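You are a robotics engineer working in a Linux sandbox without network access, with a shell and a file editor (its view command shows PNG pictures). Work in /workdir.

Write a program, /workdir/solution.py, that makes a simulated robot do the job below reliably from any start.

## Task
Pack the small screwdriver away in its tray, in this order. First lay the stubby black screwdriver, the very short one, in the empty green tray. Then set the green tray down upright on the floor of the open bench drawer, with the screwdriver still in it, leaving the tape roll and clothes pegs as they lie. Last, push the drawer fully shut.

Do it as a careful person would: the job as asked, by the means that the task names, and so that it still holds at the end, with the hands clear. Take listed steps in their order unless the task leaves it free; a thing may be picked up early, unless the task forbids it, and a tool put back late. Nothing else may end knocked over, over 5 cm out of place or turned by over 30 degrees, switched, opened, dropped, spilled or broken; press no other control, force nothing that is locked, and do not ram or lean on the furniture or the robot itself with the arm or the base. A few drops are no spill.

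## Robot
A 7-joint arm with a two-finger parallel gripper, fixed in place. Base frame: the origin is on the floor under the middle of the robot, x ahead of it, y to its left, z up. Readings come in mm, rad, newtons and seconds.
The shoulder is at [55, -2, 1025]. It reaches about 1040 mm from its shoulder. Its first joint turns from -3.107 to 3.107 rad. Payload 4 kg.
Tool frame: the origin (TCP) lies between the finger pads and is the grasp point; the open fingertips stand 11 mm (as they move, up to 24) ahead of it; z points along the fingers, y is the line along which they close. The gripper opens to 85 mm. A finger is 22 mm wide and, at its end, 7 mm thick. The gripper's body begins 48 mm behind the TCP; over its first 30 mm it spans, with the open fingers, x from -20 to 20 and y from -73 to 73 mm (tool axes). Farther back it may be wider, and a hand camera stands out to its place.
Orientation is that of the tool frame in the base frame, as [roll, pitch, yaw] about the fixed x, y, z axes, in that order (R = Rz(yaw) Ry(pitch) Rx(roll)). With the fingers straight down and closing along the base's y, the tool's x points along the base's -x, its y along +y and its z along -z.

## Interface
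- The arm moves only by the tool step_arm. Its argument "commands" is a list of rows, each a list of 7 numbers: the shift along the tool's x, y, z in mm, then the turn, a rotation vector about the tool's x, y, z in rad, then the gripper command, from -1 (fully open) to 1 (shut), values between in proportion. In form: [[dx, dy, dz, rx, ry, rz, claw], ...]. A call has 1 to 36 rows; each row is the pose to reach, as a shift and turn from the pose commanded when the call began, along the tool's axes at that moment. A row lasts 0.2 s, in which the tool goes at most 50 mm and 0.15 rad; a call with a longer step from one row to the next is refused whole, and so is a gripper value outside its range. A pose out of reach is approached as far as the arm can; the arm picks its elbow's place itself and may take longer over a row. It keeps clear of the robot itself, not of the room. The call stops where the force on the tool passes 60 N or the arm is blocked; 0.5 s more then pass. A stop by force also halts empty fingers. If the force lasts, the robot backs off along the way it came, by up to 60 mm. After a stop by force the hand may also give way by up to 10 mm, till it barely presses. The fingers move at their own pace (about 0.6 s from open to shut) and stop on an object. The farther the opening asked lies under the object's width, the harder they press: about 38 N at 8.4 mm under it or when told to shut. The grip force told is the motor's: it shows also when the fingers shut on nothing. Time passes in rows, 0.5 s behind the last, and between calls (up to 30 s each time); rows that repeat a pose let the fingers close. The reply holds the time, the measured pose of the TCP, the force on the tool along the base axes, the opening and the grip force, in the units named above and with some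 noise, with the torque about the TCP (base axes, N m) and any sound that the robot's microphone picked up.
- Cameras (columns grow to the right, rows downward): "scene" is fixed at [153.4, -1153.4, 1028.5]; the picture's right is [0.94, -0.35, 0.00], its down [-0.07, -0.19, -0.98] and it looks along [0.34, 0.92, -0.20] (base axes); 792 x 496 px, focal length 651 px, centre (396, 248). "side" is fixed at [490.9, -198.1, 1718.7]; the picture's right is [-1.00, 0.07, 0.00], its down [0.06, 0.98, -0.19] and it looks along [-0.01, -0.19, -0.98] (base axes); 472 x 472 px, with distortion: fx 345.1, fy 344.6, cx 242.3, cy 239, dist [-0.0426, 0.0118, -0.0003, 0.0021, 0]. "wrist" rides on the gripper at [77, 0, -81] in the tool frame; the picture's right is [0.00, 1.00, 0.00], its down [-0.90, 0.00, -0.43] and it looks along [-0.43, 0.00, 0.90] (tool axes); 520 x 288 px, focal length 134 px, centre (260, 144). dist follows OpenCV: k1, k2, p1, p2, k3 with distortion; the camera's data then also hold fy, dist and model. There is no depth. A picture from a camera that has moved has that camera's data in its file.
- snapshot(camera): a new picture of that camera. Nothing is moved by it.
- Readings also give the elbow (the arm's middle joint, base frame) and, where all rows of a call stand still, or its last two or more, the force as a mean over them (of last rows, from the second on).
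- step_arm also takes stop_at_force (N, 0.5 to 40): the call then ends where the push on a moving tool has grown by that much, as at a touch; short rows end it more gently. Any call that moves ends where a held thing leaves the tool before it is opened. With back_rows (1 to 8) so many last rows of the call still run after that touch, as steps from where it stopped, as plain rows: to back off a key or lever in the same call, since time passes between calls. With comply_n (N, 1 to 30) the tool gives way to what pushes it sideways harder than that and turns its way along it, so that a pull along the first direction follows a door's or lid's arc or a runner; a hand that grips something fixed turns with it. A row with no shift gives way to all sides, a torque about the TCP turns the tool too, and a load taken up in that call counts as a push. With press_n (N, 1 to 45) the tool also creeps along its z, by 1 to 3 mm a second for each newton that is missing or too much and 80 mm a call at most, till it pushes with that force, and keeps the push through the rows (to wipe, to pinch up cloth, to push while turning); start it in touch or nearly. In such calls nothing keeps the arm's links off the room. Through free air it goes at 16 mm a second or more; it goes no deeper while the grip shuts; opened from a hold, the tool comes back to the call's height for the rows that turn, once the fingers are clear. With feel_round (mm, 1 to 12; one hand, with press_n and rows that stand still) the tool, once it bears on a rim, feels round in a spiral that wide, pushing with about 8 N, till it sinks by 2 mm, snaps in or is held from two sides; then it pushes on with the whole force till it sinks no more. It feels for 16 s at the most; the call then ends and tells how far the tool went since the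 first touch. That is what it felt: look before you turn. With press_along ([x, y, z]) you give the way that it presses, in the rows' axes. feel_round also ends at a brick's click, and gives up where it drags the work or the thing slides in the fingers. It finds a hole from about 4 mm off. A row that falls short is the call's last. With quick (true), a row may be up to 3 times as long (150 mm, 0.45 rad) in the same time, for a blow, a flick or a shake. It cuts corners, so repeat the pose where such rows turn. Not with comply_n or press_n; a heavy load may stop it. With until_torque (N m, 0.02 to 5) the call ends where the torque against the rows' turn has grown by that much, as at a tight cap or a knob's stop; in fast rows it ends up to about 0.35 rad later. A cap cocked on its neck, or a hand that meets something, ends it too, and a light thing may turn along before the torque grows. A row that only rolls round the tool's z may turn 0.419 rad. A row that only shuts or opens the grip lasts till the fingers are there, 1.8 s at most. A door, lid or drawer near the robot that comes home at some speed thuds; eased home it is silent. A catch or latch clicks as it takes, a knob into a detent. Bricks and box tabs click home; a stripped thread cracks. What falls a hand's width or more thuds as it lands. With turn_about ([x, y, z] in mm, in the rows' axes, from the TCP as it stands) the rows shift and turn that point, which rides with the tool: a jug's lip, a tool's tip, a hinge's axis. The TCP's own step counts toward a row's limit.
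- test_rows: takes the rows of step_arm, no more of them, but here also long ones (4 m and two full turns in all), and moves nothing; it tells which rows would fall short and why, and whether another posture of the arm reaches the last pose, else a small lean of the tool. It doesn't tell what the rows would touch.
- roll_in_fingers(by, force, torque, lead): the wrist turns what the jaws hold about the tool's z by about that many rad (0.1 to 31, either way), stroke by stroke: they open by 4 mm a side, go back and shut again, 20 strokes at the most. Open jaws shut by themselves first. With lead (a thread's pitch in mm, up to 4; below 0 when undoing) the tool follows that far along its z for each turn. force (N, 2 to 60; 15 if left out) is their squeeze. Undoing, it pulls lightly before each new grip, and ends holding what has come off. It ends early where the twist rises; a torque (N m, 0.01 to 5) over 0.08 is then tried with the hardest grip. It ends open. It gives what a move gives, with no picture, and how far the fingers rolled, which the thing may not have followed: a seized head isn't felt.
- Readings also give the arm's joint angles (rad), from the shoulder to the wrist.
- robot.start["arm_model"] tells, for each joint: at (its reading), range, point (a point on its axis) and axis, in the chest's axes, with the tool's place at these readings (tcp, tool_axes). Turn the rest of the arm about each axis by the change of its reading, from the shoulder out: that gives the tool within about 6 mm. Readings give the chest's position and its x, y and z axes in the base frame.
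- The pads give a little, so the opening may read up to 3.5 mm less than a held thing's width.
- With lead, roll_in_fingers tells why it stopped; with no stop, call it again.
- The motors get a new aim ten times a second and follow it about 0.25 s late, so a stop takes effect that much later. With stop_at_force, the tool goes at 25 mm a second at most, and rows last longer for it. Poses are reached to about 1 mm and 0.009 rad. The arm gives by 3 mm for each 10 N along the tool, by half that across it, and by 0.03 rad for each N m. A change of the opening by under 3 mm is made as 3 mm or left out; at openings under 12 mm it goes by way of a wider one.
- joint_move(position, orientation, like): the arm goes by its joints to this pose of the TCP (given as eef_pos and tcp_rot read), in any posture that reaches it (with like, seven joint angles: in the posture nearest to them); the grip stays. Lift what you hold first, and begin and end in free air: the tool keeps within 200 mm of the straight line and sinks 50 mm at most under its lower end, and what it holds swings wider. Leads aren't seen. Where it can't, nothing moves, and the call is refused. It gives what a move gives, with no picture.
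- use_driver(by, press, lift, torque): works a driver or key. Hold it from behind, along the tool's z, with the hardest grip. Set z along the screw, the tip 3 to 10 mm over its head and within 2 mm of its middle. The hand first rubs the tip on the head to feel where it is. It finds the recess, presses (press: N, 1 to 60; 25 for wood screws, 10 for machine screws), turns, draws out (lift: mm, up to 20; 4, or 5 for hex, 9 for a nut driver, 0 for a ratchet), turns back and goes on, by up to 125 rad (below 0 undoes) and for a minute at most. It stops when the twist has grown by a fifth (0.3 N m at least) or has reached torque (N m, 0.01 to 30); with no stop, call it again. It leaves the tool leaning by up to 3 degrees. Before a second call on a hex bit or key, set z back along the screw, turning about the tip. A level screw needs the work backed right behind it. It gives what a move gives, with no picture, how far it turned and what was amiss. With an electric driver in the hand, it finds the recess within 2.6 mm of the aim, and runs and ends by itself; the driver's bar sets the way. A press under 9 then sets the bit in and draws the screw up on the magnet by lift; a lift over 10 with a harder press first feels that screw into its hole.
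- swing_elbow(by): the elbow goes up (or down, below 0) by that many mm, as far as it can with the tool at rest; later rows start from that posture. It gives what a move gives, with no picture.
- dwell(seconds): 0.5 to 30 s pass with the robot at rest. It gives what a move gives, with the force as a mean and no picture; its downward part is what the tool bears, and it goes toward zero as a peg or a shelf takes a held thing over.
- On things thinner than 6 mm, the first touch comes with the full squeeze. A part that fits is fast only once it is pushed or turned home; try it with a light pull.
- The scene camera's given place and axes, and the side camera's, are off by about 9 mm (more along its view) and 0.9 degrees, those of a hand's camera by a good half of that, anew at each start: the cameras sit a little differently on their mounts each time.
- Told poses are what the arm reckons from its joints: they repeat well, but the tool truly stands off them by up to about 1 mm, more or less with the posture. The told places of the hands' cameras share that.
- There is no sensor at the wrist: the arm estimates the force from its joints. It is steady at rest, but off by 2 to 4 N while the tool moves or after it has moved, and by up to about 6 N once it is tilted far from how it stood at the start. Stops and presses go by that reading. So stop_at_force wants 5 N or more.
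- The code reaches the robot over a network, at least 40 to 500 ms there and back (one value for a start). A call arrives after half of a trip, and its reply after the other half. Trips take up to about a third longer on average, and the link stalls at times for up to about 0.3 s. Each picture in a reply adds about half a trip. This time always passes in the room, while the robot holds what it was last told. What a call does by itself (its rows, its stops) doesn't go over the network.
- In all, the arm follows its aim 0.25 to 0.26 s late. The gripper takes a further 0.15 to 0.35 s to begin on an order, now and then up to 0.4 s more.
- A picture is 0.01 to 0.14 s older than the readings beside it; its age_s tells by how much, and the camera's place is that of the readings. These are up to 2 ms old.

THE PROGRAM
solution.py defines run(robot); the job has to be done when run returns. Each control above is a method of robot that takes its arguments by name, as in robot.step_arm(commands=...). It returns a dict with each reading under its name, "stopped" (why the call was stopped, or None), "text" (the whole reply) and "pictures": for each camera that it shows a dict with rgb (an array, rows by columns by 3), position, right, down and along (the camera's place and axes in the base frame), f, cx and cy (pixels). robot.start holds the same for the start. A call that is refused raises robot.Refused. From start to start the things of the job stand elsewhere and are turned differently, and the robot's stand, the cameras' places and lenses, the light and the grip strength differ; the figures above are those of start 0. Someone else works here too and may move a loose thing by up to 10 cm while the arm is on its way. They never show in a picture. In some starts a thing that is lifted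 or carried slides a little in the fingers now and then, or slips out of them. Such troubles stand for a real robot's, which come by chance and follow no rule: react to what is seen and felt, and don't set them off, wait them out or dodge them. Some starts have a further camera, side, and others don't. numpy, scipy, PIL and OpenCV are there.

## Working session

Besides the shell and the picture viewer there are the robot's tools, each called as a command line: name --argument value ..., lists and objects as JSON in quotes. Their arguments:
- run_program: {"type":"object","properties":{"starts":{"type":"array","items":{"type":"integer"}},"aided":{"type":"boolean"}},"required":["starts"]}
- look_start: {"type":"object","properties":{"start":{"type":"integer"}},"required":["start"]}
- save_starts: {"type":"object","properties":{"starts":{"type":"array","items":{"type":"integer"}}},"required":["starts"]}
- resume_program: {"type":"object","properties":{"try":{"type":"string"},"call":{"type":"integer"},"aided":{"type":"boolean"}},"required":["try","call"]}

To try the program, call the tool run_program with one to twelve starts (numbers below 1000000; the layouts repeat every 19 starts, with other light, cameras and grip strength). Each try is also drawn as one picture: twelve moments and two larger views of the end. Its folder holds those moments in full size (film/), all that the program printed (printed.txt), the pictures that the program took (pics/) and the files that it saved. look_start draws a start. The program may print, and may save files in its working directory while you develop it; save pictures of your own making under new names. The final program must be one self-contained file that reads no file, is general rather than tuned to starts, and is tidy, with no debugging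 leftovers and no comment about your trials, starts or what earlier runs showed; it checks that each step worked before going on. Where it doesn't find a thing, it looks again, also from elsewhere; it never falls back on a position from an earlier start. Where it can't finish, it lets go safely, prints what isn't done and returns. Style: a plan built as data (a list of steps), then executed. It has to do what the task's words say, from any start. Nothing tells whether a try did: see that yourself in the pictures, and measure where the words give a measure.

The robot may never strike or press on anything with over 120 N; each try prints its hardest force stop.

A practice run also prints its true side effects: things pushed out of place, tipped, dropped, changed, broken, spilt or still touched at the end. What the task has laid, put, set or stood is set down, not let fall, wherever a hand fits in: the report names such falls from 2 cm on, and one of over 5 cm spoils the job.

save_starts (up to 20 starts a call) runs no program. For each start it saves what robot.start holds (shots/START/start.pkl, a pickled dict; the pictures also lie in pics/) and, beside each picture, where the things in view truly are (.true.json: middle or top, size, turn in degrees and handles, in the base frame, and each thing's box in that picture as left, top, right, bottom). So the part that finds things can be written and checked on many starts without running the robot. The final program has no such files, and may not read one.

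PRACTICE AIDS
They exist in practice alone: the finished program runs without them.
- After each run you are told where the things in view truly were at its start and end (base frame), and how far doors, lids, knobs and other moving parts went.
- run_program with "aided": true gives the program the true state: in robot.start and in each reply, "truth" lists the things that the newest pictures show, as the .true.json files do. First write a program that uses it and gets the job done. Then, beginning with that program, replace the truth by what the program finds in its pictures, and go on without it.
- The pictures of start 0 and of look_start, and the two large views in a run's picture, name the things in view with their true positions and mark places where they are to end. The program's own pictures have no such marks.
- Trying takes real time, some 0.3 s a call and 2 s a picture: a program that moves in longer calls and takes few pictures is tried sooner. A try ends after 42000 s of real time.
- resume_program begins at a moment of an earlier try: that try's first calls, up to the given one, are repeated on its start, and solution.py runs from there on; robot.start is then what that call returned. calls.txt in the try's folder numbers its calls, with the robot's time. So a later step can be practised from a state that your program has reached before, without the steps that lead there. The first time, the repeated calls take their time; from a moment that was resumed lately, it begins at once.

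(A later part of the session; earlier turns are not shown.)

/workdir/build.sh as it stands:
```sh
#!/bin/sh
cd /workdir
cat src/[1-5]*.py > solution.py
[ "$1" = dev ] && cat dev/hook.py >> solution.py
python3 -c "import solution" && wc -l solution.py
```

```bash
cd /workdir && cat src/25_find.py src/27_things.py
```

```text
# ---------------------------------------------------------------- finding the drawer

USUAL_EDGE = 236.0


def patch(xs, ys, z):
    return np.array([(x, y, z) for x, y in product(xs, ys)], float)


def spot_drawer(views):
    """A rough place of the drawer, as a wooden box that juts out of the wooden bench; and how well that fits."""
    across = np.linspace(-250, 250, 7)
    patches = [(patch((15, 50), across, 700), 1.0), (patch((120, 200), across, 700), 0.5),
               (patch((290, 380), np.linspace(-330, 330, 7), BENCH_Z), 1.0), (patch((-45, -100), across, 640), -1.0),
               (patch((20, 70, 120), (340, 400), 640), -0.7), (patch((20, 70, 120), (-340, -400), 640), -0.7)]
    points = np.vstack([part for part, _ in patches])
    weights = np.concatenate([np.full(len(part), weight / len(part)) for part, weight in patches])

    def score(rows):
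        places = apply(frame(rows[:, 0], rows[:, 1], 0, rows[:, 2]), points)
        votes = np.array([2 * view.sample(view.wood, view.project(places)) - 1 for view in views])
        return (np.nansum(votes, 0) / np.maximum((~np.isnan(votes)).sum(0), 1)) @ weights / np.abs(weights).sum()

    rows = np.column_stack(grid(np.arange(-900, 901, 45), np.arange(-900, 901, 45), np.radians(np.arange(0, 360, 15))))
    rows = rows[(np.hypot(rows[:, 0], rows[:, 1]) < 900) & (rows[:, 0] * np.cos(rows[:, 2]) + rows[:, 1] * np.sin(rows[:, 2]) > 0)]
    best, value = max((climb(score, row, (30, 30, 0.12), rounds=8) for row in rows[np.argsort(-score(rows))[:8]]), key=lambda found: found[1])
    return Drawer(frame(*best[:2], 0, best[2]), USUAL_EDGE), value


def drawer_outline(drawer):
    """The edges with which the drawer's face and sides stand out against the ground."""
    face = [(FACE_THICK, -FACE_HALF), (0, -FACE_HALF), (0, FACE_HALF), (FACE_THICK, FACE_HALF)]
    depth = max(drawer.edge - 70, FACE_THICK + 30)
    lines = [[(x, y, FACE_TOP_Z) for x, y in face],
             [(FACE_THICK + 20, WALL_OUTER, WALL_TOP_Z), (depth, WALL_OUTER, WALL_TOP_Z)],
             [(depth, -WALL_OUTER, WALL_TOP_Z), (FACE_THICK + 20, -WALL_OUTER, WALL_TOP_Z)]]
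    return np.vstack([strokes(line, 8) for line in lines])


def fit_drawer(view, guess):
    """The drawer's frame, from its wooden outline and the shade behind its face; and how clearly these show."""
    pose, outline, wood = guess.pose, drawer_outline(guess), cv2.GaussianBlur(view.wood, (0, 0), 0.7)
    shade = strokes([(FACE_THICK, y, FACE_TOP_Z) for y in (-WALL_INNER, WALL_INNER)], 8)
    for reach, spread in ((9.0, 20.0), (4.0, 8.0), (1.5, 3.0)):
        def score(rows):
            poses = pose @ frame(rows[:, 0], rows[:, 1], 0, rows[:, 2])
            return 0.6 * view.contrast(wood, poses, outline, reach) + 0.4 * view.contrast(view.dark, poses, shade, min(reach, 3))

        row, value = climb(score, np.zeros(3), (spread, spread, spread / 280))
        pose = pose @ frame(*row[:2], 0, row[2])
    return pose, value


def fit_bench_edge(view, pose):
    """The drawer set square to the bench top's edge, from a picture taken above the top; and how clearly the edge shows."""
    outline = np.vstack([strokes([(0, first, BENCH_Z), (0, last, BENCH_Z)], 8) for first, last in ((-360, -300), (300, 560))])
    edges, turns = grid(np.arange(40, 400, 1.0), np.radians(np.arange(-4, 4.1, 0.25)))
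    values = view.contrast(cv2.GaussianBlur(view.wood, (0, 0), 0.7), pose @ frame(yaw=turns) @ frame(x=edges), outline, 1.5)
    best = values.argmax()
    return Drawer(pose @ frame(yaw=turns[best]), edges[best]), values[best]


def juts_out(view, drawer):
    """Whether any of the drawer shows in front of the bench top, in a picture taken above the top's edge."""
    strip = patch(drawer.edge - np.array([20, 35, 50]), (-240, -190, -140, 140, 190, 240), FACE_TOP_Z)
    return np.nanmean(view.sample(view.wood, view.project(apply(drawer.pose, strip)))) > 0.5


# ---------------------------------------------------------------- finding the tray and the screwdriver

Cue = namedtuple("Cue", "hull layer step weight")
Cue.__doc__ = "A convex part that stands out in a layer of the picture by about this step."

Kind = namedtuple("Kind", "name cues size rest")
Kind.__doc__ = "A thing to look for: its cues, its rough radius, and the height of its origin over its support."

Field = namedtuple("Field", "corner size")
Field.__doc__ = "A level rectangle that things may lie on: the pose of its corner and its lengths."

Sighting = namedtuple("Sighting", "pose match seen")
Sighting.__doc__ = "A pose, how well the visible outline fits the picture (0 to 1), and which share of it is visible."


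def turned(profile):
    """Points on a solid of revolution about x, from its profile of (x, radius)."""
    return np.array([(x, radius * np.cos(turn), radius * np.sin(turn)) for (x, radius), turn in product(profile, np.arange(12) * np.pi / 6)])


HANDLE_SHAPE = turned([(-HANDLE_HALF, 12), (3 - HANDLE_HALF, 15), (HANDLE_HALF - 3, 15), (HANDLE_HALF, 12)])
SHAFT_SHAPE = turned([(HANDLE_HALF + 8, 3), (TIP_X - 3, 3)])
TRAY = Kind("green tray", [Cue(TRAY_HULL, "green", 0.6, 1.0)], 45.0, 0.0)
DRIVER = Kind("screwdriver", [Cue(HANDLE_SHAPE, "grey", 0.5, 0.4), Cue(HANDLE_SHAPE, "dark", 0.4, 0.35),
                              Cue(SHAFT_SHAPE, "grey", 0.4, 0.13), Cue(SHAFT_SHAPE, "thin", 0.25, 0.12)], 18.0, HANDLE_FLAT)
PACKED = Kind("screwdriver", [Cue(HANDLE_SHAPE, "dark", 0.4, 0.6), Cue(HANDLE_SHAPE, "ungreen", 0.3, 0.2),
                              Cue(SHAFT_SHAPE, "ungreen", 0.2, 0.1), Cue(SHAFT_SHAPE, "thin", 0.15, 0.1)], 18.0, HANDLE_FLAT)


def level_shift(rows):
    """Slides and turns on a level support."""
    return frame(rows[..., 0], rows[..., 1], 0, rows[..., 2] / 50)


def scorer(view, kind, pose, reach):
    """Rates poses near this one by how the thing's outlines lie on the edges in the picture."""
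    outlines = [view.silhouette(pose, cue.hull) for cue in kind.cues]
    return lambda poses: sum(cue.weight / cue.step * view.contrast(getattr(view, cue.layer), poses, outline, reach)
                             for cue, outline in zip(kind.cues, outlines))


def judge(view, kind, pose):
    match = seen = 0.0
    for cue in kind.cues:
        drop, length = view.steps(getattr(view, cue.layer), pose, view.silhouette(pose, cue.hull), max(3.2 / view.pixel_size(pose), 1.8))
        visible = ~np.isnan(drop)
        match += cue.weight * np.sum(np.clip(drop[visible] / cue.step, -1, 1) * length[visible]) / (length[visible].sum() + 1)
        seen += cue.weight * length[visible].sum() / length.sum()
    return Sighting(pose, match, seen)


def fit_thing(view, kind, pose, spread, shift=level_shift):
    """Shifts a pose till it fits the picture best."""
    for reach, scale in ((max(spread / view.pixel_size(pose) / 2, 1.6), spread), (1.3, spread / 4)):
        score = scorer(view, kind, pose, reach)
        pose = pose @ shift(climb(lambda rows: score(pose @ shift(rows)), np.zeros(3), [scale] * 3, rounds=9, count=60)[0])
    return judge(view, kind, pose)


def blobs(view, kind, field, count):
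    """Places in the field where the thing's layer stands out in a patch of about its size."""
    cell, origin = kind.size / 5, field.corner @ frame(z=HANDLE_FLAT)
    plan = view.plan(getattr(view, kind.cues[0].layer), origin, field.size, cell)
    known = (~np.isnan(plan)).astype(np.float32)
    near, far = (cv2.GaussianBlur(np.nan_to_num(plan), (0, 0), sigma) / (cv2.GaussianBlur(known, (0, 0), sigma) + 1e-6) for sigma in (3, 9))
    excess = (near - far) * known
    peaks = np.argwhere((excess > 0.1) & (excess >= cv2.dilate(excess, np.ones((9, 9)))))
    peaks = peaks[np.argsort(-excess[tuple(peaks.T)])[:count]]
    return [field.corner @ frame(*cell * peak, kind.rest) for peak in peaks]


def search(view, kind, places):
    """Sightings of the thing lying, turned any way, near one of the places."""
    sightings = []
    slides = level_shift(np.column_stack(grid(*[np.linspace(-0.9, 0.9, 10) * kind.size] * 2, [0])))
    for place in places:
        reach = max(0.25 * kind.size / view.pixel_size(place), 1.6)
        trials = []
        for pose in place @ frame(yaw=np.radians(np.arange(0, 180, 12))):
            values = scorer(view, kind._replace(cues=kind.cues[:2]), pose, reach)(pose @ slides)
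            trials.append((values.max(), pose @ slides[values.argmax()]))
        for _, pose in sorted(trials, key=lambda trial: -trial[0])[:2]:
            sightings += [fit_thing(view, kind, pose @ frame(yaw=turn), kind.size / 4) for turn in (0, np.pi)]
    return sightings


def lies_on(pose, field):
    place = (np.linalg.inv(field.corner) @ pose)[:2, 3]
    return bool((place > 0).all() and (place < field.size).all())


def merit(sighting):
    return sighting.match * sighting.seen ** 0.5


def lies_in(driver, tray):
    """Whether all of the screwdriver is within the tray's walls."""
    ends = apply(np.linalg.inv(tray) @ driver, [(-HANDLE_HALF, -10, 0), (-HANDLE_HALF, 10, 0), (TIP_X, 0, 0)])
    return bool((np.abs(ends[:, :2]) < TRAY_HALF + 1).all() and (np.abs(ends[:, 2] - HANDLE_FLAT) < TRAY_HEIGHT).all())


def search_tray(view, tray):
    """The best sighting of the screwdriver in the tray."""
    places = tray @ frame(*grid((-28, 0, 28), (-12, 12)), TRAY_WALL + HANDLE_FLAT)
    return max(search(view, PACKED, places), key=lambda sighting: merit(sighting) + 0.15 * lies_in(sighting.pose, tray))


def fit_held(view, kind, grip):
    """Finds a held thing anew: between the pads it can slide and swing in their plane."""
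    inverse = np.linalg.inv(grip)
    return fit_thing(view, kind, view.hand @ inverse, 5.0,
                     lambda rows: grip @ frame(rows[..., 0], 0, rows[..., 1], pitch=rows[..., 2] / 70) @ inverse)


def find_obstacles(view, field, height, known):
    """Blocks round all in the field that is neither bare wood nor a known solid; large patches go piece by piece."""
    cell, origin = 4.0, field.corner @ frame(z=height / 2)
    layer = np.where(view.shadow(known, 5), np.nan, view.foreign).astype(np.float32)
    marked = cv2.morphologyEx((view.plan(layer, origin, field.size, cell) > 0.5).astype(np.uint8), cv2.MORPH_OPEN, np.ones((2, 2)))
    marked[::45], marked[:, ::45] = 0, 0
    blocks = []
    for contour in cv2.findContours(marked, cv2.RETR_EXTERNAL, cv2.CHAIN_APPROX_SIMPLE)[0]:
        (column, row), (wide, long), angle = cv2.minAreaRect(contour)
        if (wide + 1) * (long + 1) * cell ** 2 > 250:
            pose = field.corner @ frame(cell * row, cell * column, 0, -np.radians(angle))
            blocks.append(Block(pose, cell * (np.array([long, wide]) + 1) / 2, pose[2, 3] + height))
    return blocks
```

```bash
cd /workdir && cat src/30_arm.py src/40_plan.py
```

```text
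# ---------------------------------------------------------------- the arm

class Arm:
    """Moves the hand along smooth paths and knows what it can reach."""

    ROW_TIME, ROWS_PER_CALL = 0.2, 36
    EASY_REACH, FULL_REACH, NEAREST = 650.0, 724.0, 290.0
    WRIST_TURN = 2.6

    def __init__(self, robot):
        self.robot = robot
        self.state = robot.start
        self.opening = FULL_OPENING
        model = robot.start["arm_model"]
        joints = np.array(model["point"])
        self.shoulder = np.array(robot.start["chest position"]) + [*joints[0, :2], joints[1, 2]]
        self.hand_length = np.linalg.norm(joints[5] - model["tcp"])

    @property
    def pose(self):
        roll, pitch, yaw = self.state["tcp_rot"]
        return frame(*self.state["eef_pos"], yaw, pitch, roll)

    @property
    def width(self):
        return self.state["width"]

    def wrist(self, poses):
        """The wrist's centre, counted from the shoulder."""
        return poses[..., :3, 3] - self.hand_length * poses[..., :3, 2] - self.shoulder

    def bearing(self, points):
        return np.arctan2(points[..., 1] - self.shoulder[1], points[..., 0] - self.shoulder[0])

    def strain(self, poses):
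        """A cost that grows towards the ends of the arm's range and is infinite beyond them."""
        wrist = self.wrist(poses)
        stretch = np.linalg.norm(wrist, axis=-1)
        twist = np.abs(wrap(heading_of(poses) - np.arctan2(wrist[..., 1], wrist[..., 0])))
        cost = (np.maximum(stretch - self.EASY_REACH, 0) / (self.FULL_REACH - self.EASY_REACH)) ** 3
        cost = 2 * cost + shortfall(self.WRIST_TURN - twist, 0.8)
        return np.where((stretch < self.FULL_REACH) & (stretch > self.NEAREST) & (twist < self.WRIST_TURN), cost, np.inf)

    def twisted(self):
        """Whether the shoulder is turned over, the elbow far to one side or the last joint wound up."""
        joints = self.state["joint angles"]
        return joints[1] < 0 or abs(joints[2]) > 0.8 or abs(joints[6]) > self.WRIST_TURN - 0.05

    def untwist(self):
        """Goes by the joints into the posture with the elbow up and the camera outward, rising if it has to."""
        bearing = float(self.bearing(self.pose[:3, 3]))
        for height in (0, 80, 160):
            with suppress(self.robot.Refused):
                self.state = self.robot.joint_move(position=raised(self.pose, height)[:3, 3].tolist(), orientation=[np.pi, 0.0, bearing],
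                                                   like=[bearing, 0.35, 0.0, 1.6, 0.0, 1.2, 0.0])
                return
        raise Setback("its joints find no way there")

    def between(self, start, goal, shares):
        """Poses on the straight way from start to goal, the hand turning round the side its joints allow."""
        ends = []
        for pose in (start, goal):
            yaw, pitch, roll = Rotation.from_matrix(pose[:3, :3]).as_euler("ZYX")
            wrist = self.wrist(pose)
            bearing = np.arctan2(wrist[1], wrist[0])
            ends.append([*pose[:3, 3], bearing + wrap(yaw - bearing), pitch, np.pi + wrap(roll - np.pi)])
        first, last = np.array(ends)
        if np.linalg.norm(last[:3] - first[:3]) < 200 and abs(wrap(last[3] - first[3])) < 0.2:
            last[3] = first[3] + wrap(last[3] - first[3])
        return frame(*(first + np.outer(shares, last - first)).T)

    def rows(self, poses):
        local = np.linalg.inv(self.pose) @ poses
        turns = Rotation.from_matrix(local[:, :3, :3]).as_rotvec()
        claw = np.full(len(poses), 1 - 2 * self.opening / FULL_OPENING)
        return np.c_[local[:, :3, 3], turns, claw].tolist()

    def send(self, poses, **options):
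        self.state = self.robot.step_arm(commands=self.rows(poses), **options)
        return self.state["stopped"]

    def path(self, goal, speed, spin, eased):
        start = self.pose
        sample = self.between(start, goal, np.linspace(0, 1, 13))
        turn = Rotation.from_matrix(np.swapaxes(sample[:-1, :3, :3], 1, 2) @ sample[1:, :3, :3]).magnitude().max() * 12
        seconds = max(np.linalg.norm(goal[:3, 3] - start[:3, 3]) / speed, turn / spin)
        count = max(int(np.ceil(seconds * (1.5 if eased else 1) / self.ROW_TIME)), 1)
        shares = np.arange(1, count + 1) / count
        return self.between(start, goal, shares ** 2 * (3 - 2 * shares) if eased else shares)

    def run(self, path, **options):
        """Follows the path, call by call; returns why it stopped early, or None."""
        begin = 0
        while begin < len(path):
            piece = path[begin:begin + self.ROWS_PER_CALL]
            turns = Rotation.from_matrix(self.pose[:3, :3].T @ piece[:, :3, :3]).magnitude()
            if turns.max() > 2.0:
                piece = piece[:np.argmax(turns > 2.0)]
            stopped = self.send(piece, **options)
            if stopped:
                return stopped
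            begin += len(piece)
        return None

    def move(self, goal, speed=200.0, spin=0.6):
        """A move through free air."""
        stopped = self.run(self.path(goal, speed, spin, eased=True))
        if stopped:
            raise Setback(f"a move ended early ({stopped})")

    def feel(self, goal, speed=25.0, force=8.0):
        """A slow move that ends at a touch; returns why it ended early, or None."""
        return self.run(self.path(goal, speed, 0.3, eased=False), stop_at_force=force)

    def grip(self, opening):
        self.opening = float(opening)
        self.send(np.stack([self.pose] * 3))


# ---------------------------------------------------------------- choosing grips and places

DRIVER_OPENING, DRIVER_RELEASE = 58.0, 44.0
RIM_OPENING = 22.0
TIP_GAP = 3.0
PUSH_RUN_UP = 25.0
STAND = Block(np.eye(4), (190, 190), 900)
LOOKING_DOWN = hand_frame(-35, 0, -106, pitch=np.radians(25.4))


def plan_look(arm, station, obstacles):
    """The pose of the hand in which its camera looks down from the station, or from as near it as is easy."""
    back, turn = grid(np.arange(-100, 501, 20), np.radians((0, -20, 20, -40, 40, -60, 60)))
    bearing = arm.bearing(station[:3, 3])
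    poses = frame(-back * np.cos(bearing), -back * np.sin(bearing)) @ station @ frame(yaw=turn) @ LOOKING_DOWN
    gap = clearance(poses, hand_balls(FULL_OPENING), obstacles)
    return poses[np.argmin(arm.strain(poses) + np.abs(back) / 60 + (turn / 0.5) ** 2 + 5 * shortfall(gap, 25))]


def plan_route(arm, goal, balls, obstacles):
    """The stops of the most direct way to the goal that keeps the balls off the obstacles."""
    start = arm.pose
    routes = [[goal], [frame(*0.4 * (goal[:3, 3] - start[:3, 3])) @ start, goal]]
    routes += [[*(raised(pose, max(BENCH_Z + height - pose[2, 3], 0)) for pose in (start, goal)), goal] for height in (50, 110, 170)]
    costs = []
    for rank, stops in enumerate(routes):
        poses = np.concatenate([arm.between(first, last, np.linspace(0, 1, 30)) for first, last in zip([start, *stops], stops)])
        costs.append(0.05 * rank + shortfall(clearance(poses, balls, obstacles).min(), 15) + 0.3 * np.isinf(arm.strain(poses)).any())
    return routes[np.argmin(costs)]


def driver_grips():
    """Ways to take the handle from above, in the screwdriver's frame, with their costs."""
    side, skew, pitch, roll = grid((0, np.pi), np.radians((0, -10, 10, -20, 20)), np.radians(np.arange(-20, 56, 5)),
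                                   np.radians((0, -6, 6, -12, 12, -17, 17, -22, 22)))
    axes = frame(yaw=skew, roll=roll) @ hand_frame(heading=side, pitch=pitch)
    corners = np.vstack([fingertip_corners(DRIVER_OPENING), fingertip_corners(2 * HANDLE_FLAT)])
    lowest = apply(axes, corners)[..., 2].min(-1)
    depth = (HANDLE_FLAT - TIP_GAP + lowest) / -axes[:, 2, 2]
    cost = (np.abs(pitch - 0.15) / 0.7) ** 2 + (pitch < 0) * 0.2 + (roll / 0.17) ** 2 + (skew / 0.12) ** 2 + (side > 0) * 0.3
    return axes @ frame(z=depth), cost


def seated_grip(driver, hand):
    """The hand's pose in the frame of a screwdriver that the closing jaws have turned parallel to themselves."""
    grip = np.linalg.inv(driver) @ hand
    return frame(yaw=np.arctan(grip[0, 1] / grip[1, 1])) @ grip


def driver_berths(tray):
    """Ways for the screwdriver to lie in the tray, with their costs."""
    side, skew, roll = grid((0, np.pi), np.radians((0, -8, 8, -16, 16, -24, 24, -32, 32)), np.radians((0, -8, 8, -16, 16, -24, 24)))
    middle = (TIP_X - HANDLE_HALF) / 2
    berths = tray @ frame(z=TRAY_WALL + HANDLE_FLAT, yaw=side + skew, roll=roll) @ frame(x=-middle + 2 * np.abs(skew) / 0.14)
    cost = (skew / 0.35) ** 2 + (roll / 0.35) ** 2
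    return berths, cost + 4 * shortfall(clearance(berths, DRIVER_BALLS, tray_walls(tray)), 12)


def plan_lay(arm, grip, tray, fixtures, clutter):
    """The best pose of the hand for laying down a screwdriver held with this grip, and its cost."""
    berths, cost = driver_berths(tray)
    poses = berths @ grip
    lowest = apply(poses, fingertip_corners(DRIVER_RELEASE))[..., 2].min(-1)
    lift = np.maximum(tray[2, 3] + TRAY_WALL + 1.0 - lowest, 0)
    poses = raised(poses, lift)
    cost = cost + (lift / 3) ** 2 + arm.strain(poses) + arm.strain(raised(poses, 40))
    usable = np.flatnonzero(np.isfinite(cost))
    if not len(usable):
        return None, np.inf
    poses, cost, balls = poses[usable], cost[usable], hand_balls(DRIVER_RELEASE)
    gap = clearance(poses, balls, [*tray_walls(tray), *fixtures])
    cost = np.where(gap > 1.5, cost, np.inf) + 4 * shortfall(gap, 9) + shortfall(clearance(poses, balls, clutter), 20)
    return poses[cost.argmin()], cost.min()


def best_pair(poses, cost, follow_up, tries=40):
    """The first-stage pose whose own cost plus that of its best follow-up is least."""
    best, least = None, np.inf
    for index in np.argsort(cost)[:tries]:
        if cost[index] >= least:
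            break
        total = cost[index] + follow_up(poses[index])
        if total < least:
            best, least = poses[index], total
    return best, least


def plan_driver_pick(arm, driver, obstacles, clutter, follow_up):
    """The pose of the hand for picking the screwdriver so that it can be laid down again."""
    grips, cost = driver_grips()
    poses = driver @ grips
    balls = hand_balls(DRIVER_OPENING)
    support = Block(driver, (500, 500), driver[2, 3] - HANDLE_FLAT)
    gap = clearance(poses, balls, obstacles)
    room = clearance(poses, body_balls(DRIVER_OPENING), [support])
    cost = cost + arm.strain(poses) + arm.strain(raised(poses, 45)) + 3 * shortfall(gap, 10) + shortfall(room, 20)
    cost = np.where((gap > 0) & (room > 4), cost + shortfall(clearance(poses, balls, clutter), 20), np.inf)
    return best_pair(poses, cost, lambda pose: follow_up(seated_grip(driver, pose)), tries=200)


def rim_grips():
    """Ways to pinch a wall of the tray, in the tray's frame, with their costs."""
    wall, along, side, pitch = grid(np.arange(4), (0, -0.2, 0.2, -0.4, 0.4, -0.6, 0.6), (0, np.pi), np.radians(np.arange(-20, 51, 5)))
    short = wall % 2
    walls = frame(yaw=wall * np.pi / 2) @ frame(x=along * (TRAY_HALF[short] - 8), y=TRAY_HALF[1 - short] - TRAY_WALL / 2)
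    axes = hand_frame(heading=side, pitch=pitch) @ frame(z=10 - tip_reach(0))
    lowest = apply(axes, fingertip_corners(10))[..., 2].min(-1)
    cost = (np.abs(pitch - 0.15) / 0.7) ** 2 + (pitch < 0) * 0.2 + (along / 0.6) ** 2 + 0.5 * short
    return walls @ raised(axes, TRAY_WALL + TIP_GAP - lowest), cost


def plain_grip(tray, hand):
    return np.linalg.inv(tray) @ hand


def tray_spots(drawer, contents):
    """Free places for the tray on the drawer's floor, with their costs."""
    x, y, yaw = grid(np.arange(WALL_FRONT + 55, drawer.edge - 54, 10), np.arange(-210, 211, 14), np.radians(np.arange(0, 360, 15)))
    spots = drawer.pose @ frame(x, y, DRAWER_FLOOR_Z, yaw)
    gap = clearance(spots, TRAY_BALLS, [drawer.bench(), *drawer.walls(), *contents])
    for block in contents:
        inside = np.abs(apply(np.linalg.inv(spots), block.pose[None, :3, 3])[:, 0, :2]) < TRAY_HALF
        gap[inside.all(-1)] = 0
    cost = 5 * shortfall(gap, 40) + 0.2 * np.sin(2 * yaw) ** 2
    return spots[gap > 8], cost[gap > 8]


def plan_stow(arm, grip, drawer, contents, spots):
    """The best pose of the hand for setting down a tray held with this grip, and its cost."""
    poses = spots[0] @ grip
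    cost = spots[1] + arm.strain(poses) + arm.strain(raised(poses, BENCH_Z - DRAWER_FLOOR_Z + 30))
    usable = np.flatnonzero(np.isfinite(cost))
    if not len(usable):
        return None, np.inf
    poses, cost = poses[usable], cost[usable]
    gap = clearance(poses, hand_balls(RIM_OPENING), [drawer.bench(), *drawer.walls(), *contents])
    cost = np.where(gap > 6, cost, np.inf) + 5 * shortfall(gap, 30)
    return poses[cost.argmin()], cost.min()


def plan_tray_pick(arm, tray, load, obstacles, clutter, follow_up):
    """The pose of the hand for pinching the tray's wall, clear of what lies in it."""
    grips, cost = rim_grips()
    poses = tray @ grips
    balls = hand_balls(RIM_OPENING)
    support = Block(tray, (500, 500), tray[2, 3])
    gap = clearance(poses, balls, [*load, *obstacles])
    room = clearance(poses, body_balls(RIM_OPENING), [support, *tray_walls(tray)])
    cost = cost + arm.strain(poses) + arm.strain(raised(poses, 40)) + 4 * shortfall(gap, 7) + shortfall(room, 15)
    cost = np.where((gap > -2) & (room > 3), cost + shortfall(clearance(poses, balls, clutter), 20), np.inf)
    return best_pair(poses, cost, lambda pose: follow_up(plain_grip(tray, pose)))


def plan_push(arm, drawer):
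    """The pose in which the shut fingertips meet the drawer's face beside its handle."""
    y, heading, pitch = grid((-190, -150, -110, 110, 150, 190), np.radians((0, -15, 15, -30, 30)), np.radians((30, 35, 40, 45, 50)))
    axes = hand_frame(heading=heading, pitch=pitch)
    corners = apply(axes, fingertip_corners(0))
    lead = corners[np.arange(len(y)), corners[..., 0].argmax(-1)]
    local = frame(-lead[:, 0], y - lead[:, 1], PULL_Z - lead[:, 2]) @ axes
    travel = drawer.edge + BENCH_OVERHANG
    before, above, home = (drawer.pose @ frame(x, 0, z) @ local for x, z in ((-PUSH_RUN_UP, 0), (-PUSH_RUN_UP, 150), (travel, 0)))
    gap = np.minimum(clearance(home, body_balls(0), [drawer.bench()]), clearance(before, hand_balls(0), [STAND]))
    fold = np.linalg.norm(arm.wrist(above), axis=-1)
    cost = (arm.strain(before) + arm.strain(above) + arm.strain(home) + 3 * shortfall(gap, 15) + 3 * shortfall(fold - arm.NEAREST, 120)
            + (y / 250) ** 2 + (heading / 0.6) ** 2 + ((pitch - 0.7) / 0.3) ** 2)
    cost = np.where(gap > 3, cost, np.inf)
    return (drawer.pose @ local[cost.argmin()], cost.min())
```

```bash
cd /workdir && cat src/45_scene.py src/50_job.py
```

```text
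# ---------------------------------------------------------------- what the robot knows

class Thing:
    """One of the two things to be moved: how it is handled, and where it was last seen."""

    def __init__(self, kind, balls, opening, release, widths, lift):
        self.kind, self.name, self.balls = kind, kind.name, balls
        self.opening, self.release, self.widths, self.lift = opening, release, widths, lift
        self.pose = None

    def solids(self, pose):
        return [apply(pose, cue.hull) for cue in self.kind.cues]

    def shift_from(self, pose):
        return mismatch(pose, self.pose, self.balls[:, :3])


class Scene:
    """The drawer, the two things and what else lies about, as far as they have been seen."""

    def __init__(self):
        self.drawer = None
        self.clutter = self.contents = self.spots = None
        self.tray = Thing(TRAY, TRAY_BALLS, RIM_OPENING, RIM_OPENING, widths=(1, 6), lift=20)
        self.driver = Thing(DRIVER, DRIVER_BALLS, DRIVER_OPENING, DRIVER_RELEASE, widths=(24, 38), lift=42)

    def top(self):
        return Field(self.drawer.pose @ frame(self.drawer.edge, -450, BENCH_Z), (650, 1350))

    def floor(self):
        return Field(self.drawer.pose @ frame(WALL_FRONT + 6, 6 - WALL_INNER, DRAWER_FLOOR_Z), (self.drawer.edge - 6, 2 * WALL_INNER - 12))

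    def vantages(self):
        """Places for the camera over the bench top and over the drawer."""
        places = ((45, 60, 340), (45, -150, 240), (45, 300, 240), (-170, -120, 200), (-170, 120, 200))
        return [self.drawer.pose @ frame(self.drawer.edge + x, y, BENCH_Z + z) for x, y, z in places]

    def fixtures(self, thing):
        """What the hand must not touch, besides the support, while it works at a thing."""
        return [self.drawer.bench(), *self.drawer.walls(), *self.contents] if self.in_drawer(thing) else []

    def obstacles(self, held):
        """What the hand must keep off on its ways."""
        blocks = [STAND, *(self.contents or ()), *(self.clutter or ())]
        if self.drawer:
            blocks += [self.drawer.bench(), *self.drawer.walls()]
        if self.tray.pose is not None and held is not self.tray:
            blocks += tray_walls(self.tray.pose)
        if self.driver.pose is not None and held is None:
            blocks += driver_blocks(self.driver.pose)
        return blocks

    def located(self):
        return self.tray.pose is not None and self.driver.pose is not None

    def packed(self):
        return self.located() and lies_in(self.driver.pose, self.tray.pose)

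    @staticmethod
    def in_drawer(thing):
        return thing.pose is not None and thing.pose[2, 3] < WALL_TOP_Z

    def put(self, thing, pose):
        """Notes a thing's new place; a screwdriver in the tray goes along with it."""
        if thing is self.tray and self.packed():
            self.driver.pose = pose @ np.linalg.inv(thing.pose) @ self.driver.pose
        thing.pose = pose

    def sight(self, thing, view):
        """The best sighting of a thing near its last place, on the bench top or on the drawer's floor."""
        sightings = [] if thing.pose is None else [fit_thing(view, thing.kind, thing.pose, 8.0)]
        for field in (self.top(), self.floor()):
            sightings += [found for found in search(view, thing.kind, blobs(view, thing.kind, field, 3)) if lies_on(found.pose, field)]
        return max(sightings, key=merit, default=Sighting(None, 0.0, 0.0))

    def see(self, thing, view):
        """Updates a thing's place if the picture shows it clearly; returns whether it does."""
        pose = self.see_tray(view) if thing is self.tray else self.see_driver(view)
        if pose is not None:
            self.put(thing, pose)
        return pose is not None

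    def see_tray(self, view):
        pose, match, seen = self.sight(self.tray, view)
        if match < 0.75 or seen < 0.35:
            return None
        reversed_ends = self.tray.pose is not None and pose[:3, 0] @ self.tray.pose[:3, 0] < 0
        return pose @ frame(yaw=np.pi * reversed_ends)

    def see_driver(self, view):
        if self.tray.pose is not None:
            pose, match, seen = search_tray(view, self.tray.pose)
            if match > 0.42 and seen > 0.6 and lies_in(pose, self.tray.pose):
                return pose
        pose, match, seen = self.sight(self.driver, view)
        return pose if match > 0.53 and seen > 0.6 else None

    def solids(self):
        return [solid for thing in (self.tray, self.driver) for solid in thing.solids(thing.pose)]

    def scan_bench(self, view):
        top = self.top()
        self.clutter = find_obstacles(view, top._replace(corner=top.corner @ frame(14)), 85, self.solids())

    def scan_drawer(self, view):
        self.contents = find_obstacles(view, self.floor(), 26, self.solids())
        self.spots = tray_spots(self.drawer, self.contents)


# ---------------------------------------------------------------- the job

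Hold = namedtuple("Hold", "thing grip origin")
Hold.__doc__ = "What the hand holds, the hand's pose in that thing's frame, and the hand's pose when it took it."


class Job:
    """The steps of the job and the moves that they share."""

    HOVER = 42.0

    def __init__(self, robot):
        self.arm = Arm(robot)
        self.eye = Eye(robot, self.arm)
        self.scene = Scene()
        self.first_view = self.eye.view(robot.start["pictures"]["wrist"])
        self.drawer_picture = None
        self.hold = None
        self.untwisted = not self.arm.twisted()
        self.set_in = self.pushed = self.shut = False

    def holds(self, thing):
        return self.hold is not None and self.hold.thing is thing

    def stowed(self):
        return self.set_in and self.scene.in_drawer(self.scene.tray)

    # ---- moving

    def check_hold(self):
        if self.hold and self.arm.width < 1:
            thing, self.hold = self.hold.thing, None
            raise Setback(f"the {thing.name} has slipped out of the fingers")

    def obstacles(self):
        return self.scene.obstacles(self.hold and self.hold.thing)

    def travel(self, goal):
        """Goes to the goal round the furniture; more gently with something in the hand."""
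        balls, pace = hand_balls(self.arm.opening), (200.0, 0.6)
        if self.hold:
            load = self.hold.thing.balls
            balls, pace = np.vstack([balls, np.c_[apply(np.linalg.inv(self.hold.grip), load[:, :3]), load[:, 3]]]), (120.0, 0.45)
        for stop in plan_route(self.arm, goal, balls, self.obstacles()):
            if mismatch(stop, self.arm.pose, balls[:, :3]) > 1.5:
                self.arm.move(stop, *pace)
                self.check_hold()
        if mismatch(goal, self.arm.pose, balls[:, :3]) > 25:
            raise Setback("the arm fell short of its aim")

    def rise(self):
        """Goes straight up till the hand is clear of the bench and the drawer."""
        self.arm.move(raised(self.arm.pose, max(BENCH_Z + 65 - self.arm.pose[2, 3], 10)), speed=100)

    def descend(self, goal):
        """Goes down to the goal by feel; a touch that holds it off twice is a setback."""
        for _ in range(2):
            self.arm.feel(goal)
            self.check_hold()
            if np.linalg.norm(self.arm.pose[:3, 3] - goal[:3, 3]) < 4.5:
                return
        raise Setback("the hand met something on its way down")

    def release(self):
        opening, self.hold = self.hold.thing.release, None
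        self.arm.grip(opening)
        self.rise()

    def set_down(self, goal):
        """Lowers the held thing till its support takes it over, lets go and rises."""
        self.descend(raised(goal, 8))
        self.arm.feel(raised(goal, -8), speed=6, force=6)
        self.check_hold()
        self.scene.put(self.hold.thing, goal @ np.linalg.inv(self.hold.grip))
        self.release()

    # ---- looking

    def look(self):
        """A view from where the hand is, with what it holds blanked out."""
        return self.eye.look(self.hold.thing.solids(np.linalg.inv(self.hold.grip)) if self.hold else ())

    def look_from(self, station):
        self.travel(plan_look(self.arm, station, self.obstacles()))
        return self.look()

    def find(self, *things):
        """Looks for things from close above their last places, then from all round, till each has been seen."""
        near = [frame(*thing.pose[:2, 3], BENCH_Z + 210, self.arm.bearing(thing.pose[:3, 3])) @ frame(-50)
                for thing in things if thing.pose is not None]
        missing = list(things)
        for station in near + self.scene.vantages():
            view = self.look_from(station)
            while missing and self.scene.see(missing[0], view):
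                del missing[0]
            if not missing:
                return
        missing[0].pose = None
        raise Setback(f"the {missing[0].name} is nowhere to be seen")

    def follow_slide(self):
        """Corrects the grip if the picture shows that the held thing has slid in the fingers."""
        thing, grip, _ = self.hold
        view = self.eye.look()
        pose, match, seen = fit_held(view, thing.kind, grip)
        if match > 0.7 and seen > 0.3 and mismatch(pose, view.hand @ np.linalg.inv(grip), thing.balls[:, :3]) > 7:
            self.hold = self.hold._replace(grip=np.linalg.inv(pose) @ view.hand)

    # ---- picking

    def hover(self, thing, plan):
        """Brings the hand over the pose planned at a thing, planning anew while the thing is not where it was."""
        for _ in range(5):
            expected, (goal, _) = thing.pose, plan()
            if goal is None:
                raise Setback(f"the hand cannot get at the {thing.name}")
            self.travel(raised(goal, self.HOVER))
            if not self.scene.see(thing, self.look()):
                self.find(thing)
            elif thing.shift_from(expected) < 10:
                goal = thing.pose @ np.linalg.inv(expected) @ goal
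                self.travel(raised(goal, self.HOVER))
                return goal
        raise Setback(f"the {thing.name} is never where it was seen")

    def pick(self, thing, plan, grip_of):
        """Takes a thing and lifts it a little, checking before, at and after the grip that it is there."""
        self.arm.opening = thing.opening
        goal = self.hover(thing, plan)
        expected = thing.pose
        self.descend(goal)
        if self.scene.see(thing, self.look()) and thing.shift_from(expected) > 8:
            raise Setback(f"the {thing.name} has moved")
        self.arm.grip(0)
        if not thing.widths[0] < self.arm.width < thing.widths[1]:
            self.arm.grip(thing.opening)
            raise Setback(f"the fingers did not close on the {thing.name}")
        self.hold = Hold(thing, grip_of(expected, goal), goal)
        self.arm.move(raised(goal, thing.lift), speed=60)
        self.check_hold()

    def lay_plan(self, grip):
        scene = self.scene
        return plan_lay(self.arm, grip, scene.tray.pose, scene.fixtures(scene.tray), scene.clutter)

    def stow_plan(self, grip):
        scene = self.scene
        return plan_stow(self.arm, grip, scene.drawer, scene.contents, scene.spots)

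    # ---- the steps

    def untwist_arm(self):
        self.arm.untwist()
        self.untwisted = not self.arm.twisted()

    def find_drawer(self):
        """Looks round, then from above the likeliest place, till a look from there bears it out."""
        views = [self.first_view]
        start = self.first_view.hand[:3, 3]
        for turn in (0.0, -0.7, 0.7):
            views.append(self.look_from(frame(yaw=turn) @ frame(*start, self.arm.bearing(start)) @ frame(35, 0, 106)))
            guess, score = spot_drawer([views[0], views[-1]])
            for _ in range(3):
                if score < 0.5:
                    break
                views.append(self.look_from(guess.vantage()))
                guess, score = spot_drawer(views[-1:])
                x, y, _ = apply(np.linalg.inv(guess.pose), [views[-1].position])[0]
                if score > 0.65 and 15 < x < 130 and abs(y) < 120:
                    self.eye.mount_error = find_mount_error(views)
                    pose, contrast = fit_drawer(self.eye.view(views[-1].picture), guess)
                    if contrast > 0.3:
                        self.scene.drawer, self.drawer_picture = guess._replace(pose=pose), views[-1].picture
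                        return
        raise Setback("no open drawer is to be seen")

    def survey_bench(self):
        """Finds the bench's edge, the two things, and what else lies on the bench and in the drawer."""
        scene = self.scene
        view = self.look_from(scene.vantages()[0])
        drawer, contrast = fit_bench_edge(view, scene.drawer.pose)
        if contrast < 0.25:
            scene.drawer = None
            raise Setback("the edge of the bench does not show")
        self.eye.tint, scene.drawer = view.tint, drawer
        if not (scene.see(scene.tray, view) and scene.see(scene.driver, view)):
            self.locate()
        scene.scan_bench(view)
        scene.scan_drawer(self.eye.view(self.drawer_picture))

    def locate(self):
        self.find(self.scene.tray, self.scene.driver)

    def pick_driver(self):
        scene, self.set_in = self.scene, False
        self.pick(scene.driver, lambda: plan_driver_pick(
            self.arm, scene.driver.pose, tray_walls(scene.tray.pose) + scene.fixtures(scene.driver), scene.clutter,
            lambda grip: self.lay_plan(grip)[1]), seated_grip)

    def lay_driver(self):
        self.set_down(self.hover(self.scene.tray, lambda: self.lay_plan(self.hold.grip)))
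        self.locate()

    def pick_tray(self):
        """A tray that has fallen into the drawer is taken again too, unless the hand cannot get at it."""
        scene = self.scene

        def plan():
            return plan_tray_pick(self.arm, scene.tray.pose, driver_blocks(scene.driver.pose), scene.fixtures(scene.tray),
                                  scene.clutter, lambda grip: self.stow_plan(grip)[1])

        self.set_in = scene.in_drawer(scene.tray) and plan()[0] is None
        if not self.set_in:
            self.pick(scene.tray, plan, plain_grip)

    def stow_tray(self):
        tray = self.scene.tray
        self.follow_slide()
        goal, _ = self.stow_plan(self.hold.grip)
        if goal is None:
            raise Setback("there is no room for the tray in the drawer")
        spot = goal @ np.linalg.inv(self.hold.grip)
        self.travel(raised(goal, tray.pose[2, 3] + tray.lift - DRAWER_FLOOR_Z))
        self.descend(raised(goal, 30))
        self.follow_slide()
        self.set_down(spot @ self.hold.grip)
        self.set_in = True
        self.locate()

    def shut_drawer(self):
        """Pushes the face with the shut fingertips, creeps the last of the way and presses till it gives no more."""
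        arm, drawer = self.arm, self.scene.drawer
        touch, cost = plan_push(arm, drawer)
        if not np.isfinite(cost):
            raise Setback("the drawer's face is out of reach")
        inward, home = drawer.pose[:3, 0], drawer.edge + BENCH_OVERHANG

        def pushed_by(depth):
            return frame(*depth * inward) @ touch

        def depth():
            return (arm.pose[:3, 3] - touch[:3, 3]) @ inward

        arm.opening = 0.0
        self.travel(raised(pushed_by(-PUSH_RUN_UP), 150))
        self.descend(pushed_by(-PUSH_RUN_UP))
        self.pushed = True
        arm.feel(pushed_by(home - 15), force=40)
        for speed, force in ((3, 15), (5, 30), (10, 40)):
            before = depth()
            felt_home = arm.feel(pushed_by(home + 25), speed, force) is not None and depth() > home - 12
            if felt_home and depth() - before < 1.5:
                break
        arm.move(pushed_by(max(depth() - 100, -PUSH_RUN_UP)), speed=100)
        self.rise()
        self.shut = felt_home and not juts_out(self.look_from(drawer.pose @ frame(drawer.edge + 20, 0, BENCH_Z + 280)), drawer)

    # ---- setbacks

    def let_go(self):
        """Empties the hand, setting what it holds back where it came from, and lifts it clear."""
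        with suppress(Setback):
            self.check_hold()
            if self.hold:
                self.travel(raised(self.hold.origin, self.hold.thing.lift))
        if self.hold:
            self.arm.feel(raised(self.arm.pose, -200), speed=12, force=6)
            self.release()
        else:
            self.rise()

    def regroup(self):
        """After a setback: empties the hand and, unless the drawer has been pushed, looks at everything anew."""
        self.let_go()
        if self.scene.contents is not None and not self.pushed:
            self.locate()
            self.scene.scan_drawer(self.look_from(self.scene.drawer.vantage()))


# ---------------------------------------------------------------- the plan

Step = namedtuple("Step", "aim act done")

PLAN = [
    Step("bring the arm into its working posture", Job.untwist_arm, lambda job: job.untwisted),
    Step("find the open drawer", Job.find_drawer, lambda job: job.scene.drawer is not None),
    Step("survey the bench", Job.survey_bench, lambda job: job.scene.contents is not None),
    Step("locate the tray and the screwdriver", Job.locate, lambda job: job.scene.located()),
    Step("pick up the screwdriver", Job.pick_driver, lambda job: job.holds(job.scene.driver) or job.scene.packed()),
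    Step("lay the screwdriver in the tray", Job.lay_driver, lambda job: job.scene.packed()),
    Step("pick up the tray", Job.pick_tray, lambda job: job.holds(job.scene.tray) or job.stowed()),
    Step("set the tray down in the drawer", Job.stow_tray, Job.stowed),
    Step("push the drawer shut", Job.shut_drawer, lambda job: job.shut),
]
ATTEMPTS = 6


def run(robot):
    """Always does the first step whose aim is not met, so that a setback leads back as far as it must."""
    job, attempts = Job(robot), Counter()
    setbacks = (Setback, robot.Refused)
    while True:
        open_steps = [step for step in PLAN if not step.done(job)]
        if not open_steps:
            print("Done: the screwdriver is in the tray, the tray is in the drawer and the drawer is shut.")
            return
        step = open_steps[0]
        attempts[step.aim] += 1
        if attempts[step.aim] > ATTEMPTS:
            with suppress(*setbacks):
                job.let_go()
            print("Not done: " + "; ".join(step.aim for step in open_steps) + ".")
            return
        try:
            step.act(job)
        except setbacks as setback:
            print(f"Could not {step.aim}: {setback}.")
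            with suppress(*setbacks):
                job.regroup()
```

```bash
cd /workdir && sed -i 's/return pose if match > 0.53 and seen > 0.6 else None/return pose if match > 0.57 and seen > 0.6 else None/; s/if match < 0.75 or seen < 0.35:/if match < 0.68 or seen < 0.35:/' src/45_scene.py && grep -n "PULL_OUT\|PULL_HALF\|TRAY_CORNER\|FACE_TOP_Z\|ROW_TIME" src/*.py | head -30; python3 -m pyflakes solution.py 2>&1 | head; cat dev/hook.py; ./build.sh dev
```

```text
src/10_base.py:18:FACE_HALF, FACE_THICK, FACE_TOP_Z = 285.0, 18.0, 715.0
src/10_base.py:20:PULL_OUT, PULL_HALF, PULL_Z = 40.0, 66.0, 655.0
src/10_base.py:24:TRAY_HEIGHT, TRAY_WALL, TRAY_CORNER = 25.0, 3.0, 9.0
src/10_base.py:144:        points.append((TRAY_HALF - TRAY_CORNER) * signs + (TRAY_CORNER - inset) * np.c_[np.cos(turn), np.sin(turn)])
src/10_base.py:181:        return [Block(self.pose @ frame(x=FACE_THICK / 2), (FACE_THICK / 2, FACE_HALF), FACE_TOP_Z),
src/25_find.py:36:    lines = [[(x, y, FACE_TOP_Z) for x, y in face],
src/25_find.py:45:    shade = strokes([(FACE_THICK, y, FACE_TOP_Z) for y in (-WALL_INNER, WALL_INNER)], 8)
src/25_find.py:67:    strip = patch(drawer.edge - np.array([20, 35, 50]), (-240, -190, -140, 140, 190, 240), FACE_TOP_Z)
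src/30_arm.py:8:    ROW_TIME, ROWS_PER_CALL = 0.2, 36
src/30_arm.py:89:        count = max(int(np.ceil(seconds * (1.5 if eased else 1) / self.ROW_TIME)), 1)
python3.13: No module named pyflakes


# ======== dev hook (test builds only)
import pickle as _pickle, time as _time, traceback as _tb
np.set_printoptions(precision=1, suppress=True, linewidth=190)
_LOG, _TXT, _run = [], [], run
def _say(*a): _TXT.append(' '.join(str(x) for x in a))
def _p(pose):
    return None if pose is None else np.array([*pose[:3, 3], np.degrees(heading_of(pose))])
def _wrap(owner, name, after=None, before=None):
    f = getattr(owner, name) if not isinstance(owner, dict) else owner[name]
    def g(*a, **k):
        if before: before(*a, **k)
        r = f(*a, **k)
        if after: after(r, *a, **k)
        return r
    if isinstance(owner, dict): owner[name] = g
    else: setattr(owner, name, g)
def _sent(r, arm, poses, **o):
    s = arm.state
    extra = [k + ': ' + str(v) for k, v in s.items() if k.startswith('heard')]
    _say(f"     t{s['clock']} n{len(poses)} at", arm.pose[:3, 3], 'err', arm.pose[:3, 3] - poses[-1][:3, 3], 'F', s['wrist_force'], 'w', s['width'], 'q', np.array(s['joint angles']), o or '', (r or '')[:75], extra or '')
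_wrap(Arm, 'send', _sent)
def _look(self, load=()):
    r = self.robot.snapshot(camera='wrist'); v = self.view(r['pictures']['wrist'], load)
    tr = r.get('truth') or []
    _LOG.append(dict(pic=v.picture, truth=tr, pose=v.hand, width=v.opening, err=self.mount_error, tint=self.tint, load=load))
    _say(f'   LOOK {len(_LOG) - 1}', [(t['name'][:7], t['handles'][0] if t['name'][0] == 's' else t['centre'], t.get('yaw'), t.get('tilt')) for t in tr if t['name'] in ('stubby screwdriver', 'green parts tray')])
    return v
Eye.look = _look
_wrap(Scene, 'sight', lambda r, s, t, v: _say('   sight', t.name, _p(r.pose), f'{r.match:.2f} {r.seen:.2f}'))
G = globals()
_wrap(G, 'search_tray', lambda r, v, t: _say('   in tray', _p(r.pose), f'{r.match:.2f} {r.seen:.2f}', lies_in(r.pose, t)))
_wrap(G, 'fit_held', lambda r, v, k, g: _say('   held', _p(r.pose), f'{r.match:.2f} {r.seen:.2f} off {mismatch(r.pose, v.hand @ np.linalg.inv(g), TRAY_BALLS[:, :3]):.1f}'))
_wrap(G, 'spot_drawer', lambda r, v: _say('   spot', len(v), _p(r[0].pose), f'{r[1]:.2f}'))
_wrap(G, 'fit_drawer', lambda r, v, g: _say('   drawer', _p(r[0]), f'{r[1]:.2f}'))
_wrap(G, 'fit_bench_edge', lambda r, v, g: _say('   edge', r[0].edge, f'{r[1]:.2f}', 'cam', apply(np.linalg.inv(g), [v.position])[0]))
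_wrap(G, 'find_mount_error', lambda r, v: _say('   mount', r))
_wrap(G, 'juts_out', lambda r, v, d: _say('   juts', r))
_wrap(G, 'find_obstacles', lambda r, v, f, h, k: _say('   obstacles', h, len(r), [((np.linalg.inv(f.corner) @ b.pose)[:2, 3].round().tolist(), np.round(b.half).tolist()) for b in r] if h < 50 else ''))
_wrap(G, 'plan_route', lambda r, *a: len(r) > 1 and _say('   route', len(r)))
for _n in ('plan_driver_pick', 'plan_tray_pick', 'plan_push'):
    _wrap(G, _n, lambda r, *a, _n=_n: _say('  ', _n, _p(r[0]), f'{r[1]:.2f}'))
for _n in ('regroup', 'let_go', 'find'):
    _wrap(Job, _n, before=lambda *a, _n=_n: _say('  >', _n))
def _step(s):
    def act(job):
        _say('STEP', s.aim, f'cpu {_time.process_time():.1f}')
        try: s.act(job)
        except Exception as e:
            _say('SETBACK', repr(e)); raise
    return s._replace(act=act)
PLAN[:] = [_step(s) for s in PLAN]
def run(robot):
    try: _run(robot)
    except Exception:
        _say(_tb.format_exc()); print('CRASH', _tb.format_exc()[-400:])
    finally:
        _say(f'END cpu {_time.process_time():.1f}')
        _pickle.dump(_LOG, open('log.pkl', 'wb')); open('log.txt', 'w').write('\n'.join(_TXT) + '\n')
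1316 solution.py
```

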